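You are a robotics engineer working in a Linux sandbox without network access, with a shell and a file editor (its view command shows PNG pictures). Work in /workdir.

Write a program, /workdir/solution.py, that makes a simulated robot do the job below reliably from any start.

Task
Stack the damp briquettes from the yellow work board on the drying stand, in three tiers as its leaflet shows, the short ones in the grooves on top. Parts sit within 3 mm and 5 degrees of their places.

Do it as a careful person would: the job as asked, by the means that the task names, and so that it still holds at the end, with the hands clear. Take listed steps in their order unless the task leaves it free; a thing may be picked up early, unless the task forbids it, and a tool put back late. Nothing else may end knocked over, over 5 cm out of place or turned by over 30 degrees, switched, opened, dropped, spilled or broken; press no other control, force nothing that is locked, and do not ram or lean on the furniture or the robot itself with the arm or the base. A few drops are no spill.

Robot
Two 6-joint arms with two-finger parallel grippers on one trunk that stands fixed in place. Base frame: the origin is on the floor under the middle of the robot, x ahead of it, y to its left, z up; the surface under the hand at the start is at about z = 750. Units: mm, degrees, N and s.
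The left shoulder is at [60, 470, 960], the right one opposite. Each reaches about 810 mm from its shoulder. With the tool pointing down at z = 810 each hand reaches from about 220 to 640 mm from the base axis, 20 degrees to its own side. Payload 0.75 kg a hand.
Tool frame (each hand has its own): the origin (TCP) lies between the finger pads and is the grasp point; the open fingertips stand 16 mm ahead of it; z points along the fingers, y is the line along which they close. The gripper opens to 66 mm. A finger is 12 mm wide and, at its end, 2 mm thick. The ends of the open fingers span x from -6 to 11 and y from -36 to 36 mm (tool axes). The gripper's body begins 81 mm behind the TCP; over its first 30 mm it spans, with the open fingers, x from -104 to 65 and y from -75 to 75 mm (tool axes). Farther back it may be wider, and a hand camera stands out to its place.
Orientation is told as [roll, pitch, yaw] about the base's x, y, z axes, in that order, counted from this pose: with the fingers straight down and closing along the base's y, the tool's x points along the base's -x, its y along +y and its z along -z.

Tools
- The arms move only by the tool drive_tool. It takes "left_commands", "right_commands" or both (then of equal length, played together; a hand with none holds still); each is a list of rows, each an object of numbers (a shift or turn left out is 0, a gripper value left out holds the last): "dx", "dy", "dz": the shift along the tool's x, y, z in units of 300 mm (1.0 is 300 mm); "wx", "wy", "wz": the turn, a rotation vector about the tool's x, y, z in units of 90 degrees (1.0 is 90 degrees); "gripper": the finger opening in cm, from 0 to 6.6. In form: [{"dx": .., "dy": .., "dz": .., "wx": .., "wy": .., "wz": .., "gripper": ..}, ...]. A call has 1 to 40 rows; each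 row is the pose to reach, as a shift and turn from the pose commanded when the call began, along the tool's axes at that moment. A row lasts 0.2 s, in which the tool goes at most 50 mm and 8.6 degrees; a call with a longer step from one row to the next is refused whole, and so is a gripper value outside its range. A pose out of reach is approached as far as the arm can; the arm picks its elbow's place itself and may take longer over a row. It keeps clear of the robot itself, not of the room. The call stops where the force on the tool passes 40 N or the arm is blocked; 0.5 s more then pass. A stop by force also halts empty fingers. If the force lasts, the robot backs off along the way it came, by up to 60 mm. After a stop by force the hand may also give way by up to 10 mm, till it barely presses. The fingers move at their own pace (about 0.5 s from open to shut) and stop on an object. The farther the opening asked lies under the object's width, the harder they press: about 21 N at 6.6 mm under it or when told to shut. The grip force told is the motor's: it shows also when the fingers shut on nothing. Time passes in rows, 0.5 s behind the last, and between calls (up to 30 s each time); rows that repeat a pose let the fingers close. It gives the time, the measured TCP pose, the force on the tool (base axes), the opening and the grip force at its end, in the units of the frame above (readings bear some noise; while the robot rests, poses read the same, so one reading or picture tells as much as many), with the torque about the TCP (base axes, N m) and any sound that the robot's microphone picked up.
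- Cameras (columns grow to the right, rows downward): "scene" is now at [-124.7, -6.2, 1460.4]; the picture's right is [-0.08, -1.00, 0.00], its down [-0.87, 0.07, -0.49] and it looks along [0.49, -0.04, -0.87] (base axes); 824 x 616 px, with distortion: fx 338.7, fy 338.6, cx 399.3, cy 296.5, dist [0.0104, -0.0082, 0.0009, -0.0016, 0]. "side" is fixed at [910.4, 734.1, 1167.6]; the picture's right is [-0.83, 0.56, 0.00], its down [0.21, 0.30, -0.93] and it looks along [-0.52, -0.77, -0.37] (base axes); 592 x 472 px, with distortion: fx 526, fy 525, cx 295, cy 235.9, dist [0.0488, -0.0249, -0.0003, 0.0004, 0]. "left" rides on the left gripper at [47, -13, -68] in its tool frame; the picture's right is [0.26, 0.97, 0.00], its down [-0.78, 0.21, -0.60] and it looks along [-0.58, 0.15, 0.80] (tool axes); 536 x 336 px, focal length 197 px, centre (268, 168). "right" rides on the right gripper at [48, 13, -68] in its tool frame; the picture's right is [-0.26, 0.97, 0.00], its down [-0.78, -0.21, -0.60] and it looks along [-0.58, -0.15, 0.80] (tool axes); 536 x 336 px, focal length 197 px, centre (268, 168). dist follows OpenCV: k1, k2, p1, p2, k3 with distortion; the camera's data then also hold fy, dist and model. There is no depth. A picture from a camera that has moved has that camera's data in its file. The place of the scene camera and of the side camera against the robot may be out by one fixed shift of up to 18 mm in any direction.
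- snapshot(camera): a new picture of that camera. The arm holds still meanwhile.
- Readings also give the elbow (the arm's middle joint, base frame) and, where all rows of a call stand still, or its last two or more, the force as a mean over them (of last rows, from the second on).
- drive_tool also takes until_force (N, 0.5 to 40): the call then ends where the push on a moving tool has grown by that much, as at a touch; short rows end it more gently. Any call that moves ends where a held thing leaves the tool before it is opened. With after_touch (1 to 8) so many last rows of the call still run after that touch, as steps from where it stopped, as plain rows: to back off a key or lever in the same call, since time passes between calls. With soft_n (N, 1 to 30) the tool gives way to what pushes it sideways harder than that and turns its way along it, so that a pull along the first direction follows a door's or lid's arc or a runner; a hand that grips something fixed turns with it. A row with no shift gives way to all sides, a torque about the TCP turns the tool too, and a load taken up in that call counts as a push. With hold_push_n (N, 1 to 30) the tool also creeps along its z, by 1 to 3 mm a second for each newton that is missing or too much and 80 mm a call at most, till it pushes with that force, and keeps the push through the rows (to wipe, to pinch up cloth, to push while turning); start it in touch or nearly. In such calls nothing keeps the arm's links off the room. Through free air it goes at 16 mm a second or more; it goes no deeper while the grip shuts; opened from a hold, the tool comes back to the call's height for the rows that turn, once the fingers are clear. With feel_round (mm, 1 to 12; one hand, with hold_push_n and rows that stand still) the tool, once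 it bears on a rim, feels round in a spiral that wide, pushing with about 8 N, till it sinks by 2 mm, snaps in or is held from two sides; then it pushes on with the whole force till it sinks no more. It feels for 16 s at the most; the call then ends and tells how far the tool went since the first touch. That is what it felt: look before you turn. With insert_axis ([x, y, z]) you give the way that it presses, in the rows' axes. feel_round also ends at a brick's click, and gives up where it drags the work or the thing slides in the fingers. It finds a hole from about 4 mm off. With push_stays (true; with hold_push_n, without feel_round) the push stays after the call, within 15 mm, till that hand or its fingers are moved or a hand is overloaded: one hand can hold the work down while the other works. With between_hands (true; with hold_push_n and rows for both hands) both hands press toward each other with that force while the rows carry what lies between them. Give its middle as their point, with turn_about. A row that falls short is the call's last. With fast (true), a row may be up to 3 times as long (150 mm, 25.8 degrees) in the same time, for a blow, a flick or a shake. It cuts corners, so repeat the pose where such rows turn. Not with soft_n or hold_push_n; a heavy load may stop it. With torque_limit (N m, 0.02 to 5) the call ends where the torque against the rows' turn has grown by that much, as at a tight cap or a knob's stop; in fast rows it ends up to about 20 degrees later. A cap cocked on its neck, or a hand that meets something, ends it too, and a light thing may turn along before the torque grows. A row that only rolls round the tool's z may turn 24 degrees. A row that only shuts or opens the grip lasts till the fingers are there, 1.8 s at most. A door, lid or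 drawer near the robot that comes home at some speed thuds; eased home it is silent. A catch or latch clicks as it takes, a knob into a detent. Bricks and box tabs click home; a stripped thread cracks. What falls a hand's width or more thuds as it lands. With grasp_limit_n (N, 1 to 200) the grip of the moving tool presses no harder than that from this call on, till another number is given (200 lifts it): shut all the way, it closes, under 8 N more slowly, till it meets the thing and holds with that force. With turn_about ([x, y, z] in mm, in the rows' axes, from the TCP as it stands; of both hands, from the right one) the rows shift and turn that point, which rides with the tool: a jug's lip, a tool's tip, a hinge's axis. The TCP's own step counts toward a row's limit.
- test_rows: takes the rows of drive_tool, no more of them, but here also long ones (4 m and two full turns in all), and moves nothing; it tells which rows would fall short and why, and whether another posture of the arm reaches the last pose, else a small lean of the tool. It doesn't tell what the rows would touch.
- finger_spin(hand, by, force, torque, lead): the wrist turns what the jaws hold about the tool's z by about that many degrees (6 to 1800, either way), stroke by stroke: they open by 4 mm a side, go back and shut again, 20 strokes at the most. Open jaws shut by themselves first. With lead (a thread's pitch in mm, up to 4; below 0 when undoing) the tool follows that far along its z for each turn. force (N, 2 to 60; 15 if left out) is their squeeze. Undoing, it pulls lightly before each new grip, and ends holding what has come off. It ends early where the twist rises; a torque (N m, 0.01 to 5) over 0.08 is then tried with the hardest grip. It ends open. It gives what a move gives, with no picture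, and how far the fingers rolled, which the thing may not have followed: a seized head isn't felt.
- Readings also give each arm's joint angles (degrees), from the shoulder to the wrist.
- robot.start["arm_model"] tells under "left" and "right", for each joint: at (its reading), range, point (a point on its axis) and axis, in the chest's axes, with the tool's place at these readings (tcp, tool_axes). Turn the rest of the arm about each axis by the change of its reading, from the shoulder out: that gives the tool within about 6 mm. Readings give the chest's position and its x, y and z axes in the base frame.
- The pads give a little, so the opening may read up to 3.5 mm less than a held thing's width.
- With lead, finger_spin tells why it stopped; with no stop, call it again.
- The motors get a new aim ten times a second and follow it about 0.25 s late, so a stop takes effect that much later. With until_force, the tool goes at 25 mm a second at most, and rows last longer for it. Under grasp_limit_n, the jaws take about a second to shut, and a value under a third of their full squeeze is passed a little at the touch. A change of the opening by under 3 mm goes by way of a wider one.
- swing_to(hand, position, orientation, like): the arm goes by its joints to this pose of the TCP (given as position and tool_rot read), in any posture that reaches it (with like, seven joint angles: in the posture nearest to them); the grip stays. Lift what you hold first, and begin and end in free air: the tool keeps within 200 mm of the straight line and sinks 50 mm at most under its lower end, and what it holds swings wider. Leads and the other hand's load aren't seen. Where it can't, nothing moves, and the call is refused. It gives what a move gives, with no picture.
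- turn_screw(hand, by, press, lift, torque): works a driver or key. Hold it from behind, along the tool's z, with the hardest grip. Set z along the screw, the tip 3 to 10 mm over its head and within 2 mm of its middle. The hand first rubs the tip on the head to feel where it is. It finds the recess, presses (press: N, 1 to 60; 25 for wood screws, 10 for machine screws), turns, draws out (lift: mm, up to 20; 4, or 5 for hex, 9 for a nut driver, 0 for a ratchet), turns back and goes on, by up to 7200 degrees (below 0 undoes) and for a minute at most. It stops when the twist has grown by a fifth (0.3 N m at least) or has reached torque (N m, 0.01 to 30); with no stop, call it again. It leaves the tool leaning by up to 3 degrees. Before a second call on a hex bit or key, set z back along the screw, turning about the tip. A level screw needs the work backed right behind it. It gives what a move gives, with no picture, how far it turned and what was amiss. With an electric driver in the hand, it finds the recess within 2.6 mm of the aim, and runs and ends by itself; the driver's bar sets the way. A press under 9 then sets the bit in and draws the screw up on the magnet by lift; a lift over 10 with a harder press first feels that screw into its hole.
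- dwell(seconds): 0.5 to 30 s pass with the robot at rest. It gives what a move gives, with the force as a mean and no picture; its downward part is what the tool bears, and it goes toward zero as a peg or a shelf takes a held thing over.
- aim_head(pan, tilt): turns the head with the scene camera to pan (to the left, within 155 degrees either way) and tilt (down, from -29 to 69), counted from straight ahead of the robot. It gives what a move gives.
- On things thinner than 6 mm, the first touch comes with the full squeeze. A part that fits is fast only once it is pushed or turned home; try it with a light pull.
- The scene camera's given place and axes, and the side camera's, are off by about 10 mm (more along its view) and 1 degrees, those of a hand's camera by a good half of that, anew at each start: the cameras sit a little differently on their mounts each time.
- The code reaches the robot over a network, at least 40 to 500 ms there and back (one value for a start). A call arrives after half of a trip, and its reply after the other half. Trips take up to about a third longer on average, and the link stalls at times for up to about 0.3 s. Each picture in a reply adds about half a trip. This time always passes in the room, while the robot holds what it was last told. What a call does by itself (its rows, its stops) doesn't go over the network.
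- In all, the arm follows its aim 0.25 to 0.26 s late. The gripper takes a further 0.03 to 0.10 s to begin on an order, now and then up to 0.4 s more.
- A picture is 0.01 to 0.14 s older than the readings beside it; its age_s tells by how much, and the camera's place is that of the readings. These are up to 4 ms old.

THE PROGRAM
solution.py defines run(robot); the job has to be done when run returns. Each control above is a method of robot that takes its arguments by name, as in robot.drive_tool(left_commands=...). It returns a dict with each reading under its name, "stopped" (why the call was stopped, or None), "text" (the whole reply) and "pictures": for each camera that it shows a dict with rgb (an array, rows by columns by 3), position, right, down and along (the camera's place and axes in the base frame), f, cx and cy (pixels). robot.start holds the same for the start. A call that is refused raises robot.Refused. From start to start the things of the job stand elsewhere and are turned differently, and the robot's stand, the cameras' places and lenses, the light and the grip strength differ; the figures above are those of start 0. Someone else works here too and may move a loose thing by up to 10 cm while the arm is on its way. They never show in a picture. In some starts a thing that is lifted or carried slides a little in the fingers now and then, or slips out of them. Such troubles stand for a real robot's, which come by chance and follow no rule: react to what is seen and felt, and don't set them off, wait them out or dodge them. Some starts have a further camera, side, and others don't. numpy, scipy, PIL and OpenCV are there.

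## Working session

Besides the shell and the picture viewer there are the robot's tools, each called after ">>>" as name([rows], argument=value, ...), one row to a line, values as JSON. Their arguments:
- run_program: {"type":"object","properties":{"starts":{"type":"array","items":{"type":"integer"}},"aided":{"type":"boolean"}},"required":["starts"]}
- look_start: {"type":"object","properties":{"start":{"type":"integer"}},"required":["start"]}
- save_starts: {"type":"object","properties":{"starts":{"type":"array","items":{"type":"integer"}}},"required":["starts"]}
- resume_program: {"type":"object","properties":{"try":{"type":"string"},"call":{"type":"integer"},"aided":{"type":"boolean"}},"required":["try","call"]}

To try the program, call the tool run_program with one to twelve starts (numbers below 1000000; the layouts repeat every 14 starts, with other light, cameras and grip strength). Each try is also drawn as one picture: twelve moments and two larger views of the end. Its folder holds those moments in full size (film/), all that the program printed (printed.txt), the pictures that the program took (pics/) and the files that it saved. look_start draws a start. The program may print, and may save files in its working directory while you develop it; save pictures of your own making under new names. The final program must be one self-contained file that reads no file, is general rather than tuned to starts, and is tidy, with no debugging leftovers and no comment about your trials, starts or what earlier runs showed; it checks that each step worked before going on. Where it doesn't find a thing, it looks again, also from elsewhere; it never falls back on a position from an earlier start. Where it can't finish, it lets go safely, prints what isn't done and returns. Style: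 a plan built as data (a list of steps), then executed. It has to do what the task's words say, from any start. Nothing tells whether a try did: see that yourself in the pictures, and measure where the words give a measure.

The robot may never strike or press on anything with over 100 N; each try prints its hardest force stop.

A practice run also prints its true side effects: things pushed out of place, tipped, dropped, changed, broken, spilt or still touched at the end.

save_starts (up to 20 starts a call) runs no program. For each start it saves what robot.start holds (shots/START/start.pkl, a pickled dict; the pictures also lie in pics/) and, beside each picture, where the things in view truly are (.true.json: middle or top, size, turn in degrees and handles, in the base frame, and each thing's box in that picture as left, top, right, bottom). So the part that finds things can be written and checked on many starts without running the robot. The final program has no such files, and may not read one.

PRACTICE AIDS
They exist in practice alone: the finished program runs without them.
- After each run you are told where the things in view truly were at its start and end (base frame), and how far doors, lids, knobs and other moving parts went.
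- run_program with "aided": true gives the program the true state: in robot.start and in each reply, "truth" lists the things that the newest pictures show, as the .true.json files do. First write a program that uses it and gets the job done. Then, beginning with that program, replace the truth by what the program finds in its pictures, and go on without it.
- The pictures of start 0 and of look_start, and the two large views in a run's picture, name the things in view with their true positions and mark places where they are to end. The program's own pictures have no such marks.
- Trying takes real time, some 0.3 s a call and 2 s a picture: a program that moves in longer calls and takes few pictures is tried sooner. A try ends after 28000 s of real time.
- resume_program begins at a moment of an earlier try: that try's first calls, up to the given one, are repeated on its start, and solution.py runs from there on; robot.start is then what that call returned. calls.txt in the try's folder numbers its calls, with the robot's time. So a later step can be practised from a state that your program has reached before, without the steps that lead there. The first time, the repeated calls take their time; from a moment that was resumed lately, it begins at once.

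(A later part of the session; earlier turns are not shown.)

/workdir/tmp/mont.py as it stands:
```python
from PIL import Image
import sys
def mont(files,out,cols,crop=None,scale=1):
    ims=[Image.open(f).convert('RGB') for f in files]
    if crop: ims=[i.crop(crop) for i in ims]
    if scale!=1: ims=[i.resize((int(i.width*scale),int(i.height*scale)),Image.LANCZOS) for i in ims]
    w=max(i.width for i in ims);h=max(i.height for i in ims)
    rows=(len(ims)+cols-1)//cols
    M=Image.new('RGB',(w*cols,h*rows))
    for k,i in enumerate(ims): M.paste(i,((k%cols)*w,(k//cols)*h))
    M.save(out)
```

>>> run_program(starts=[2,4,7,8,13], aided=true)

```text
start 2: the program ran to its end; ended at 42 s after 31 calls; force stops 0; side effects: none; picture: runs/005_start2/film.png
truly, at the start (base frame, mm): long damp briquette middle [274.0, 279.0, 776.0], turned -92.0 degrees; long damp briquette middle [330.0, 279.0, 776.0], turned 90.0 degrees; long damp briquette middle [386.0, 279.0, 776.0], turned -88.0 degrees; long damp briquette middle [442.0, 279.0, 776.0], turned -91.0 degrees; notched rail middle [423.0, 59.0, 794.0], turned -90.0 degrees; notched rail middle [470.0, 59.0, 794.0], turned -90.0 degrees; long damp briquette middle [486.0, 346.0, 776.0], turned 86.0 degrees; long damp briquette middle [554.0, 279.0, 776.0], turned -92.0 degrees; long damp briquette middle [274.0, -161.0, 776.0], turned -90.0 degrees; long damp briquette middle [330.0, -161.0, 776.0], turned 92.0 degrees; notched rail middle [517.0, 59.0, 794.0], turned -90.0 degrees; notched rail middle [564.0, 59.0, 794.0], turned -90.0 degrees; long damp briquette middle [386.0, -161.0, 776.0], turned -91.0 degrees; long damp briquette middle [442.0, -161.0, 776.0], turned -89.0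 degrees; long damp briquette middle [522.0, -128.0, 776.0], turned 56.0 degrees; long damp briquette middle [652.0, -209.0, 767.0], turned 5.0 degrees
truly, at the end (base frame, mm): long damp briquette middle [274.0, 279.0, 776.0], turned -92.0 degrees; long damp briquette middle [330.0, 279.0, 776.0], turned 90.0 degrees; long damp briquette middle [386.0, 279.0, 776.0], turned -88.0 degrees; long damp briquette middle [442.0, 279.0, 776.0], turned -91.0 degrees; notched rail middle [423.0, 59.0, 794.0], turned -90.0 degrees; notched rail middle [470.0, 59.0, 794.0], turned -90.0 degrees; long damp briquette middle [486.0, 346.0, 776.0], turned 86.0 degrees; long damp briquette middle [554.0, 279.0, 776.0], turned -92.0 degrees; long damp briquette middle [274.0, -161.0, 776.0], turned -90.0 degrees; long damp briquette middle [330.0, -161.0, 776.0], turned 92.0 degrees; notched rail middle [517.0, 59.0, 794.0], turned -90.0 degrees; notched rail middle [564.0, 59.0, 794.0], turned -90.0 degrees; long damp briquette middle [386.0, -161.0, 776.0], turned -91.0 degrees; long damp briquette middle [442.0, -161.0, 776.0], turned -89.0 degrees; long damp briquette middle [522.0, -128.0, 776.0], turned 56.0 degrees; long damp briquette middle [652.0, -209.0, 767.0], turned 5.0 degrees
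stand 315.0 59.0
left cmd [ 260.  620. 1080.] [0. 0. 0.] err [ 0.3 -1.2 -5.8] [-1.3 -0.   0.2] F [-3.5, -1.4, -3.1] w 65.9 0.0 t 3.2 None []
right cmd [ 398.8 -199.2 1100. ] [0. 0. 0.] err [-0.4 -0.7  1.5] [0.  0.  0.2] F [-6.0, -4.5, -3.8] w 65.9 0.0 t 4.5 None []
right cmd [ 240. -620. 1100.] [0. 0. 0.] err [-2.4  1.5 -5.2] [1.  0.1 0.1] F [-3.2, 2.1, -2.7] w 65.9 0.0 t 7.6 None []
left cmd [295.  59. 960.] [0. 0. 0.] err [-0.1 -1.2  1.5] [-0.1 -0.1 -0. ] F [-3.6, 6.7, -1.9] w 65.9 0.0 t 13.0 None []
left cmd [295.  99. 880.] [0. 0. 0.] err [-0.8  0.1 -5.4] [0.6 0.3 0.1] F [4.0, -6.5, -0.9] w 33.0 0.0 t 14.7 None []
left cmd [275.  59. 880.] [ 0. 15.  0.] err [-2.   0.7  3.4] [-0.2 -0.4 -0. ] F [-3.5, 5.6, -1.1] w 0.0 21.2 t 16.2 None []
left cmd [315. 179. 880.] [  0.   0. -90.] err [ 1.4 -0.8 -4.7] [ 0.3  0.3 -0.1] F [3.7, -4.1, -1.7] w 65.9 0.2 t 19.8 None []
left cmd [445. 179. 900.] [  0.   0. -90.] err [-2.6 -1.3  1.8] [-0.2  0.2  0.1] F [-5.1, 3.8, -0.5] w 50.0 0.0 t 21.6 None []
left cmd [375. 279. 860.] [  0.   0. -90.] err [-0.6 -3.5 -5.3] [0.1 0.8 0.1] F [5.7, -3.1, -2.0] w 65.9 0.1 t 23.6 None []
left cmd [ 260.  620. 1080.] [0. 0. 0.] err [-1.9  0.2 -6.8] [-1.5  0.1 -0.1] F [-2.6, -1.9, -2.8] w 65.9 0.0 t 26.9 None []
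right cmd [ 250. -250. 1100.] [0. 0. 0.] err [-3.6 -2.9 -1. ] [-0.1 -0.   0.2] F [-2.8, -3.5, -3.7] w 65.9 0.1 t 29.5 None []
right cmd [295. -41. 960.] [0. 0. 0.] err [ 1.2 -3.  -1.8] [-0.3 -0.2  0.1] F [-3.3, -7.7, -0.7] w 65.9 0.0 t 31.8 None []
right cmd [295. -41. 880.] [15.  0.  0.] err [  1.   -0.1 -10.1] [-1.1  0.1  0.2] F [3.3, 6.6, -1.8] w 33.0 0.1 t 33.3 None []
right cmd [275.  -1. 880.] [20. 15.  0.] err [-1.  -1.3  0.8] [-0.6 -0.4  0.2] F [-4.6, -6.8, 0.6] w 0.0 21.1 t 34.8 None []
right cmd [315. -81. 880.] [ 0.  0. 90.] err [ 1.2 -1.2 -9.2] [-1.1  0.6 -0.2] F [4.1, 6.5, -1.4] w 65.9 0.0 t 38.3 None []
right cmd [ 415. -101.  900.] [ 0.  0. 90.] err [-0.3 -4.5  0.9] [-0.1 -0.3 -0.2] F [-5.4, -6.8, -1.5] w 50.0 0.1 t 40.0 None []
right cmd [ 375. -161.  860.] [ 0.  0. 90.] err [ 0.2  0.9 -6.7] [-0.5  0.4 -0. ] F [5.5, 6.2, -2.4] w 65.9 0.2 t 41.7 None []

start 4: the program ran to its end; ended at 51 s after 31 calls; force stops 0; side effects: none; picture: runs/005_start4/film.png
truly, at the start (base frame, mm): long damp briquette middle [346.0, 293.0, 776.0], turned 79.0 degrees; long damp briquette middle [430.0, 279.0, 776.0], turned 90.0 degrees; long damp briquette middle [486.0, 279.0, 776.0], turned -88.0 degrees; long damp briquette middle [542.0, 279.0, 776.0], turned -91.0 degrees; notched rail middle [523.0, 59.0, 794.0], turned -90.0 degrees; notched rail middle [570.0, 59.0, 794.0], turned -90.0 degrees; long damp briquette middle [598.0, 279.0, 776.0], turned 91.0 degrees; long damp briquette middle [654.0, 279.0, 776.0], turned -92.0 degrees; long damp briquette middle [374.0, -161.0, 776.0], turned -90.0 degrees; long damp briquette middle [430.0, -161.0, 776.0], turned 92.0 degrees; notched rail middle [617.0, 59.0, 794.0], turned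 -90.0 degrees; notched rail middle [664.0, 59.0, 794.0], turned -90.0 degrees; long damp briquette middle [486.0, -161.0, 776.0], turned -91.0 degrees; long damp briquette middle [558.0, -148.0, 776.0], turned -152.0 degrees; long damp briquette middle [739.0, -181.0, 767.0], turned -60.0 degrees; long damp briquette middle [654.0, -161.0, 776.0], turned -90.0 degrees
truly, at the end (base frame, mm): long damp briquette middle [346.0, 293.0, 776.0], turned 79.0 degrees; long damp briquette middle [430.0, 279.0, 776.0], turned 90.0 degrees; long damp briquette middle [486.0, 279.0, 776.0], turned -88.0 degrees; long damp briquette middle [542.0, 279.0, 776.0], turned -91.0 degrees; notched rail middle [523.0, 59.0, 794.0], turned -90.0 degrees; notched rail middle [570.0, 59.0, 794.0], turned -90.0 degrees; long damp briquette middle [598.0, 279.0, 776.0], turned 91.0 degrees; long damp briquette middle [654.0, 279.0, 776.0], turned -92.0 degrees; long damp briquette middle [374.0, -161.0, 776.0], turned -90.0 degrees; long damp briquette middle [430.0, -161.0, 776.0], turned 92.0 degrees; notched rail middle [617.0, 59.0, 794.0], turned -90.0 degrees; notched rail middle [664.0, 59.0, 794.0], turned -90.0 degrees; long damp briquette middle [486.0, -161.0, 776.0], turned -91.0 degrees; long damp briquette middle [558.0, -148.0, 776.0], turned -152.0 degrees; long damp briquette middle [739.0, -181.0, 767.0], turned -60.0 degrees; long damp briquette middle [654.0, -161.0, 776.0], turned -90.0 degrees
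stand 415.0 59.0
left cmd [ 260.  620. 1080.] [0. 0. 0.] err [-3.5  0.  -5.2] [-1.1 -0.3 -0. ] F [-2.4, -1.6, -3.7] w 65.9 0.2 t 3.4 None []
right cmd [ 303.5 -181.4 1100. ] [0. 0. 0.] err [-0.1  0.1 -4.2] [-0.6  0.6  0.2] F [0.3, 1.4, -0.1] w 65.9 0.1 t 4.5 None []
right cmd [ 240. -620. 1100.] [0. 0. 0.] err [-3.3  1.6 -6. ] [ 1.5  0.4 -0.1] F [-2.8, 1.5, -3.1] w 65.9 0.1 t 7.8 None []
left cmd [395.  59. 960.] [0. 0. 0.] err [-0.6  0.7  3.1] [-0.2 -0.3 -0.4] F [-5.1, 7.6, -1.4] w 65.9 0.0 t 14.0 None []
left cmd [395.  99. 880.] [0. 0. 0.] err [-0.3  0.3 -8.9] [1.1 0.8 0.3] F [6.3, -7.1, -1.2] w 33.1 0.1 t 16.3 None []
left cmd [375.  59. 880.] [ 0. 15.  0.] err [1.  0.7 2.9] [ 0.1 -0.4 -0. ] F [-6.7, 6.3, -0.5] w 0.0 25.8 t 18.8 None []
left cmd [415. 179. 880.] [  0.   0. -90.] err [-1.6 -1.  -6.4] [0.5 0.9 0.1] F [5.5, -5.3, -2.0] w 65.9 0.1 t 22.8 None []
left cmd [545. 179. 900.] [  0.   0. -90.] err [1.2 0.9 2.4] [-0.2 -0.   0.4] F [-9.0, 5.4, 0.0] w 49.7 0.1 t 25.4 None []
left cmd [475. 279. 860.] [  0.   0. -90.] err [-1.  -0.1 -6.2] [0.2 1.  0.1] F [7.3, -3.4, -1.7] w 65.9 0.1 t 27.9 None []
left cmd [ 260.  620. 1080.] [0. 0. 0.] err [-0.6 -0.6 -8.4] [-1.6  0.3 -0.2] F [0.6, 0.3, -2.6] w 65.9 0.0 t 31.8 None []
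right cmd [ 250. -250. 1100.] [0. 0. 0.] err [-3.  -3.4 -0.7] [-0.2  0.3  0.1] F [-2.8, -2.3, -2.3] w 65.9 0.0 t 34.7 None []
right cmd [395. -41. 960.] [0. 0. 0.] err [ 1.2 -0.7  0.5] [-0.1  0.1  0. ] F [-6.4, -9.6, -2.8] w 65.9 0.1 t 37.4 None []
right cmd [395. -41. 880.] [15.  0.  0.] err [ -0.1  -0.8 -11.4] [-1.3  0.8 -0.2] F [6.9, 8.1, -0.9] w 33.1 0.1 t 39.6 None []
right cmd [375.  -1. 880.] [20. 15.  0.] err [-1.8 -0.5  0.2] [-0.4 -0.4  0.4] F [-5.3, -6.3, 1.3] w 0.0 26.0 t 41.7 None []
right cmd [415. -81. 880.] [ 0.  0. 90.] err [  0.   -0.4 -11.4] [-0.8  1.1 -0.3] F [7.5, 8.7, -0.3] w 65.9 0.1 t 45.8 None []
right cmd [ 515. -101.  900.] [ 0.  0. 90.] err [1.8 0.5 1.2] [ 0.3 -0.1 -0.1] F [2.4, 1.6, 2.2] w 50.0 0.1 t 48.2 None []
right cmd [ 475. -161.  860.] [ 0.  0. 90.] err [ -6.3  -3.3 -15.7] [-1.4  2.2 -0.1] F [1.1, 0.4, -3.0] w 65.9 0.1 t 50.6 None []

start 7: the program ran to its end; ended at 45 s after 31 calls; force stops 0; side effects: none; picture: runs/005_start7/film.png
truly, at the start (base frame, mm): long damp briquette middle [274.0, 329.0, 776.0], turned -92.0 degrees; long damp briquette middle [330.0, 329.0, 776.0], turned 90.0 degrees; long damp briquette middle [386.0, 329.0, 776.0], turned -88.0 degrees; long damp briquette middle [442.0, 329.0, 776.0], turned -91.0 degrees; notched rail middle [423.0, 109.0, 794.0], turned -90.0 degrees; notched rail middle [470.0, 109.0, 794.0], turned -90.0 degrees; long damp briquette middle [610.0, 213.0, 767.0], turned 92.0 degrees; long damp briquette middle [513.0, 341.0, 776.0], turned 103.0 degrees; long damp briquette middle [274.0, -111.0, 776.0], turned -90.0 degrees; long damp briquette middle [330.0, -111.0, 776.0], turned 92.0 degrees; notched rail middle [517.0, 109.0, 794.0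], turned -90.0 degrees; notched rail middle [564.0, 109.0, 794.0], turned -90.0 degrees; long damp briquette middle [386.0, -111.0, 776.0], turned -91.0 degrees; long damp briquette middle [442.0, -111.0, 776.0], turned -89.0 degrees; long damp briquette middle [629.0, -65.0, 767.0], turned -79.0 degrees; long damp briquette middle [622.0, -166.0, 772.0], turned 6.0 degrees
truly, at the end (base frame, mm): long damp briquette middle [274.0, 329.0, 776.0], turned -92.0 degrees; long damp briquette middle [330.0, 329.0, 776.0], turned 90.0 degrees; long damp briquette middle [386.0, 329.0, 776.0], turned -88.0 degrees; long damp briquette middle [442.0, 329.0, 776.0], turned -91.0 degrees; notched rail middle [423.0, 109.0, 794.0], turned -90.0 degrees; notched rail middle [470.0, 109.0, 794.0], turned -90.0 degrees; long damp briquette middle [610.0, 213.0, 767.0], turned 92.0 degrees; long damp briquette middle [513.0, 341.0, 776.0], turned 103.0 degrees; long damp briquette middle [274.0, -111.0, 776.0], turned -90.0 degrees; long damp briquette middle [330.0, -111.0, 776.0], turned 92.0 degrees; notched rail middle [517.0, 109.0, 794.0], turned -90.0 degrees; notched rail middle [564.0, 109.0, 794.0], turned -90.0 degrees; long damp briquette middle [386.0, -111.0, 776.0], turned -91.0 degrees; long damp briquette middle [442.0, -111.0, 776.0], turned -89.0 degrees; long damp briquette middle [629.0, -65.0, 767.0], turned -79.0 degrees; long damp briquette middle [622.0, -166.0, 772.0], turned 6.0 degrees
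stand 315.0 109.0
left cmd [ 260.  620. 1080.] [0. 0. 0.] err [-2.  -4.  -4.8] [-1.4  0.  -0.1] F [-2.2, -1.7, -3.2] w 66.0 0.0 t 3.5 None []
right cmd [ 331.  -121.3 1100. ] [0. 0. 0.] err [-1.  -0.8  2.4] [ 0.2 -0.2  0.2] F [-4.2, -5.9, -4.1] w 66.0 0.0 t 4.6 None []
right cmd [ 240. -620. 1100.] [0. 0. 0.] err [-3.7  3.3 -7.3] [ 1.5  0.3 -0.1] F [-2.7, 1.8, -3.1] w 66.0 0.0 t 8.0 None []
left cmd [295. 109. 960.] [0. 0. 0.] err [0.9 2.1 1.2] [-0.3 -0.1 -0.3] F [-3.1, 5.5, -2.9] w 66.0 0.1 t 13.4 None []
left cmd [295. 149. 880.] [0. 0. 0.] err [ 1.5 -1.   3.7] [-0.5 -0.4  0.1] F [0.5, -1.2, 2.1] w 33.0 0.0 t 15.2 None []
left cmd [275. 109. 880.] [ 0. 15.  0.] err [0.6 1.6 1.2] [-0.3 -0.6 -0. ] F [-3.2, 4.8, -0.7] w 0.0 22.9 t 16.9 None []
left cmd [315. 229. 880.] [  0.   0. -90.] err [ 0.4 -1.2 -1.4] [-0.   0.3 -0. ] F [3.9, -4.7, -1.1] w 66.0 0.0 t 20.6 None []
left cmd [445. 229. 900.] [  0.   0. -90.] err [-1.1  2.6  2.4] [-0.3 -0.   0.1] F [-5.3, 3.4, -1.3] w 50.0 0.0 t 22.6 None []
left cmd [375. 329. 860.] [  0.   0. -90.] err [ 0.1 -1.9 -2.7] [-0.1  0.8 -0.2] F [5.3, -2.5, -2.4] w 66.0 0.1 t 24.7 None []
left cmd [ 260.  620. 1080.] [0. 0. 0.] err [-0.9  0.1 -4.4] [-1.3  0.  -0.4] F [-3.4, -2.0, -3.3] w 66.0 0.1 t 28.2 None []
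right cmd [ 250. -250. 1100.] [0. 0. 0.] err [-2.4 -5.6  1.5] [0.1 0.2 0.1] F [-2.5, -3.3, -3.1] w 66.0 0.0 t 31.0 None []
right cmd [295.   9. 960.] [0. 0. 0.] err [ 2.  -3.5  3.3] [-0.1 -0.1  0.1] F [-4.5, -9.5, -2.9] w 66.0 0.1 t 33.5 None []
right cmd [295.   9. 880.] [15.  0.  0.] err [  1.6  -1.2 -10.9] [-1.2  0.4 -0.3] F [4.8, 9.1, -1.6] w 33.0 0.0 t 35.2 None []
right cmd [275.  49. 880.] [20. 15.  0.] err [ 0.4 -0.8  0.7] [-0.3 -0.4  0.2] F [-4.6, -6.4, 0.8] w 0.0 22.9 t 36.8 None []
right cmd [315. -31. 880.] [ 0.  0. 90.] err [ 2.  -0.4 -8.8] [-1.2  0.7 -0.6] F [5.9, 9.2, -0.9] w 66.0 0.0 t 40.5 None []
right cmd [415. -51. 900.] [ 0.  0. 90.] err [ 1.5 -1.5 -0.4] [ 0.2 -0.1 -0.3] F [-7.3, -9.1, -2.2] w 50.0 0.1 t 42.4 None []
right cmd [ 375. -111.  860.] [ 0.  0. 90.] err [ 0.7  0.5 -5.5] [-0.7  0.7 -0.2] F [5.9, 7.1, -2.4] w 66.0 0.1 t 44.2 None []

start 8: the program ran to its end; ended at 51 s after 31 calls; force stops 0; side effects: none; picture: runs/005_start8/film.png
truly, at the start (base frame, mm): long damp briquette middle [274.0, 279.0, 776.0], turned -92.0 degrees; long damp briquette middle [330.0, 279.0, 776.0], turned 90.0 degrees; long damp briquette middle [386.0, 279.0, 776.0], turned -88.0 degrees; long damp briquette middle [428.0, 335.0, 776.0], turned -100.0 degrees; notched rail middle [423.0, 59.0, 794.0], turned -90.0 degrees; notched rail middle [470.0, 59.0, 794.0], turned -90.0 degrees; long damp briquette middle [579.0, 191.0, 776.0], turned 165.0 degrees; long damp briquette middle [511.0, 276.0, 776.0], turned 136.0 degrees; long damp briquette middle [274.0, -161.0, 776.0], turned -90.0 degrees; long damp briquette middle [265.0, -359.0, 767.0], turned 75.0 degrees; notched rail middle [517.0, 59.0, 794.0], turned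 -90.0 degrees; notched rail middle [611.0, 0.0, 785.0], turned -88.0 degrees; long damp briquette middle [310.0, -126.0, 776.0], turned -92.0 degrees; long damp briquette middle [407.0, -147.0, 776.0], turned 59.0 degrees; long damp briquette middle [498.0, -161.0, 776.0], turned 88.0 degrees; long damp briquette middle [554.0, -161.0, 776.0], turned -90.0 degrees
truly, at the end (base frame, mm): long damp briquette middle [274.0, 279.0, 776.0], turned -92.0 degrees; long damp briquette middle [330.0, 279.0, 776.0], turned 90.0 degrees; long damp briquette middle [386.0, 279.0, 776.0], turned -88.0 degrees; long damp briquette middle [428.0, 335.0, 776.0], turned -100.0 degrees; notched rail middle [423.0, 59.0, 794.0], turned -90.0 degrees; notched rail middle [470.0, 59.0, 794.0], turned -90.0 degrees; long damp briquette middle [579.0, 191.0, 776.0], turned 165.0 degrees; long damp briquette middle [511.0, 276.0, 776.0], turned 136.0 degrees; long damp briquette middle [274.0, -161.0, 776.0], turned -90.0 degrees; long damp briquette middle [265.0, -359.0, 767.0], turned 75.0 degrees; notched rail middle [517.0, 59.0, 794.0], turned -90.0 degrees; notched rail middle [611.0, 0.0, 785.0], turned -88.0 degrees; long damp briquette middle [310.0, -126.0, 776.0], turned -92.0 degrees; long damp briquette middle [407.0, -147.0, 776.0], turned 59.0 degrees; long damp briquette middle [498.0, -161.0, 776.0], turned 88.0 degrees; long damp briquette middle [554.0, -161.0, 776.0], turned -90.0 degrees
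stand 315.0 59.0
left cmd [ 260.  620. 1080.] [0. 0. 0.] err [-3.  -2.3 -3.4] [-1.3  0.6  0.2] F [-3.6, -1.6, -1.7] w 65.9 0.0 t 3.4 None []
right cmd [ 314.8 -160.  1100. ] [0. 0. 0.] err [-1.8 -0.8 -1.4] [ 0.1  0.1 -0. ] F [-2.8, -4.5, -1.8] w 65.9 0.0 t 4.7 None []
right cmd [ 240. -620. 1100.] [0. 0. 0.] err [-2.5  0.  -5. ] [ 1.6  0.4 -0.3] F [-2.8, 1.9, -2.8] w 65.9 0.1 t 8.1 None []
left cmd [295.  59. 960.] [0. 0. 0.] err [-0.4  1.7  1.1] [ 0.   0.  -0.2] F [-3.7, 6.9, -2.2] w 65.9 0.1 t 14.3 None []
left cmd [295.  99. 880.] [0. 0. 0.] err [ 0.5 -1.9 -3.9] [0.7 0.5 0.1] F [4.2, -7.1, -1.6] w 33.0 0.1 t 16.6 None []
left cmd [275.  59. 880.] [ 0. 15.  0.] err [-2.1  0.4  2.7] [-0.  -0.3 -0.2] F [-3.6, 6.3, -0.7] w 0.0 23.4 t 18.8 None []
left cmd [315. 179. 880.] [  0.   0. -90.] err [-1.1 -1.6 -2.8] [0.3 0.7 0. ] F [3.9, -5.4, -0.8] w 65.9 0.1 t 22.9 None []
left cmd [445. 179. 900.] [  0.   0. -90.] err [-1.   1.4  0.5] [-0.3  0.3  0.2] F [-6.8, 3.8, -0.8] w 49.9 0.0 t 25.4 None []
left cmd [375. 279. 860.] [  0.   0. -90.] err [ 0.8 -2.5 -3.4] [ 0.   0.8 -0.1] F [5.0, -3.6, -1.2] w 65.9 0.1 t 27.8 None []
left cmd [ 260.  620. 1080.] [0. 0. 0.] err [-2.4 -1.7 -4.8] [-1.5  0.2 -0.2] F [-2.2, -1.6, -3.1] w 65.9 0.0 t 31.8 None []
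right cmd [ 250. -250. 1100.] [0. 0. 0.] err [-0.4 -4.5  0.6] [ 0.1  0.3 -0.1] F [-3.0, -1.6, -1.8] w 65.9 0.0 t 34.6 None []
right cmd [295. -41. 960.] [0. 0. 0.] err [ 0.8 -1.3  0.2] [-0.1  0.1 -0.1] F [-3.8, -6.6, -2.6] w 65.9 0.0 t 37.2 None []
right cmd [295. -41. 880.] [15.  0.  0.] err [ 1.4 -0.6 -8.5] [-1.3  0.3  0. ] F [4.6, 7.2, -1.6] w 33.0 0.1 t 39.2 None []
right cmd [275.  -1. 880.] [20. 15.  0.] err [-1.  -1.5  0.3] [-0.1 -0.2  0.1] F [-3.4, -5.8, 1.0] w 0.0 23.5 t 41.3 None []
right cmd [315. -81. 880.] [ 0.  0. 90.] err [ 1.1 -1.6 -7.7] [-1.   0.6 -0.6] F [4.7, 6.4, -1.5] w 65.6 0.0 t 45.5 None []
right cmd [ 415. -101.  900.] [ 0.  0. 90.] err [-1.  -2.6  1.3] [-0.1 -0.1 -0.4] F [-5.7, -5.4, -0.3] w 49.6 0.1 t 47.9 None []
right cmd [ 375. -161.  860.] [ 0.  0. 90.] err [-0.8  0.2 -7.8] [-0.5  0.8  0.1] F [5.3, 5.2, -2.2] w 65.6 0.1 t 50.2 None []

start 13: the program ran to its end; ended at 38 s after 31 calls; force stops 0; side effects: none; picture: runs/005_start13/film.png
truly, at the start (base frame, mm): long damp briquette middle [274.0, 279.0, 776.0], turned -92.0 degrees; long damp briquette middle [330.0, 279.0, 776.0], turned 90.0 degrees; long damp briquette middle [386.0, 279.0, 776.0], turned -88.0 degrees; long damp briquette middle [442.0, 279.0, 776.0], turned -91.0 degrees; notched rail middle [423.0, 59.0, 794.0], turned -90.0 degrees; notched rail middle [470.0, 59.0, 794.0], turned -90.0 degrees; long damp briquette middle [498.0, 279.0, 776.0], turned 91.0 degrees; long damp briquette middle [554.0, 279.0, 776.0], turned -92.0 degrees; long damp briquette middle [274.0, -161.0, 776.0], turned -90.0 degrees; long damp briquette middle [330.0, -161.0, 776.0], turned 92.0 degrees; notched rail middle [517.0, 59.0, 794.0], turned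 -90.0 degrees; notched rail middle [637.0, 77.0, 763.0], turned -95.0 degrees; long damp briquette middle [386.0, -161.0, 776.0], turned -91.0 degrees; long damp briquette middle [442.0, -161.0, 776.0], turned -89.0 degrees; long damp briquette middle [498.0, -161.0, 776.0], turned 88.0 degrees; long damp briquette middle [621.0, -174.0, 772.0], turned -151.0 degrees
truly, at the end (base frame, mm): long damp briquette middle [274.0, 279.0, 776.0], turned -92.0 degrees; long damp briquette middle [330.0, 279.0, 776.0], turned 90.0 degrees; long damp briquette middle [386.0, 279.0, 776.0], turned -88.0 degrees; long damp briquette middle [442.0, 279.0, 776.0], turned -91.0 degrees; notched rail middle [423.0, 59.0, 794.0], turned -90.0 degrees; notched rail middle [470.0, 59.0, 794.0], turned -90.0 degrees; long damp briquette middle [498.0, 279.0, 776.0], turned 91.0 degrees; long damp briquette middle [554.0, 279.0, 776.0], turned -92.0 degrees; long damp briquette middle [274.0, -161.0, 776.0], turned -90.0 degrees; long damp briquette middle [330.0, -161.0, 776.0], turned 92.0 degrees; notched rail middle [517.0, 59.0, 794.0], turned -90.0 degrees; notched rail middle [637.0, 77.0, 763.0], turned -95.0 degrees; long damp briquette middle [386.0, -161.0, 776.0], turned -91.0 degrees; long damp briquette middle [442.0, -161.0, 776.0], turned -89.0 degrees; long damp briquette middle [498.0, -161.0, 776.0], turned 88.0 degrees; long damp briquette middle [621.0, -174.0, 772.0], turned -151.0 degrees
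stand 315.0 59.0
left cmd [ 260.  620. 1080.] [0. 0. 0.] err [-1.8 -1.1 -5.3] [-1.2 -0.   0.2] F [-2.7, -2.8, -3.9] w 66.0 0.0 t 3.4 None []
right cmd [ 464.  -342.9 1100. ] [0. 0. 0.] err [-0.2 -0.3 -3.1] [-0.1 -0.   0.1] F [-3.4, -1.1, -3.6] w 66.0 0.0 t 4.6 None []
right cmd [ 240. -620. 1100.] [0. 0. 0.] err [ 1.  -1.4 -3.4] [ 0.7 -0.4 -0.1] F [3.7, -2.4, 2.2] w 66.0 0.0 t 7.0 None []
left cmd [295.  59. 960.] [0. 0. 0.] err [-0.5  2.1  1. ] [0. 0. 0.] F [-3.5, 6.7, -1.4] w 66.0 0.0 t 12.1 None []
left cmd [295.  99. 880.] [0. 0. 0.] err [-0.1 -1.2 -4.7] [ 0.6  0.4 -0. ] F [2.7, -6.2, -1.2] w 33.1 0.1 t 13.6 None []
left cmd [275.  59. 880.] [ 0. 15.  0.] err [-0.3  1.6  2. ] [-0.1 -0.4 -0.3] F [-4.5, 6.2, -0.5] w 0.0 20.0 t 14.8 None []
left cmd [315. 179. 880.] [  0.   0. -90.] err [-0.8 -1.1 -2.7] [0.2 0.2 0.2] F [4.1, -4.6, -0.3] w 65.5 0.0 t 18.1 None []
left cmd [445. 179. 900.] [  0.   0. -90.] err [-0.8  0.1  1.2] [-0.4  0.1  0.1] F [-5.0, 4.8, 0.5] w 49.7 0.1 t 19.7 None []
left cmd [375. 279. 860.] [  0.   0. -90.] err [ 0.4 -1.8 -3.6] [0.1 0.9 0.2] F [5.0, -3.2, -1.0] w 65.5 0.0 t 21.4 None []
left cmd [ 260.  620. 1080.] [0. 0. 0.] err [-1.6 -1.1 -6.6] [-1.2 -0.2 -0.4] F [-2.4, -1.8, -4.0] w 65.5 0.1 t 24.4 None []
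right cmd [ 250. -250. 1100.] [0. 0. 0.] err [-3.1 -3.4 -1.8] [-0.5 -0.2  0.1] F [-2.3, -2.7, -2.3] w 66.0 0.1 t 27.0 None []
right cmd [295. -41. 960.] [0. 0. 0.] err [ 0.7 -3.2 -1.1] [-0.8 -0.3  0.1] F [-3.8, -6.8, -0.5] w 66.0 0.1 t 29.2 None []
right cmd [295. -41. 880.] [15.  0.  0.] err [  2.7  -3.6 -10. ] [-1.9 -0.2  0.1] F [4.4, 6.7, -1.4] w 33.1 0.1 t 30.5 None []
right cmd [275.  -1. 880.] [20. 15.  0.] err [ 2.  -2.7 -0.6] [-0.8 -0.8  0. ] F [-4.2, -6.4, 0.0] w 0.0 19.4 t 31.7 None []
right cmd [315. -81. 880.] [ 0.  0. 90.] err [ 1.7 -1.7 -9.8] [-1.7  0.4 -0.3] F [5.6, 6.2, -1.1] w 65.8 0.0 t 35.1 None []
right cmd [ 415. -101.  900.] [ 0.  0. 90.] err [ 1.3 -2.8  0.7] [-0.4 -0.3 -0.1] F [-5.7, -5.1, -1.0] w 49.9 0.0 t 36.6 None []
right cmd [ 375. -161.  860.] [ 0.  0. 90.] err [-0.6 -0.3 -8. ] [-1.2  0.3 -0.2] F [5.4, 5.7, -1.8] w 65.8 0.0 t 38.0 None []
```

```bash
cd /workdir
cd tmp; python3 -c "
from mont import *
import glob
f=[sorted(glob.glob(f'../runs/005_start{i}/pics/*_scene.png'))[1] for i in (4,7,8,13)]
mont(f,'m1.png',2,crop=(150,110,750,390),scale=1.6)
"
```

```text
(no output)
```

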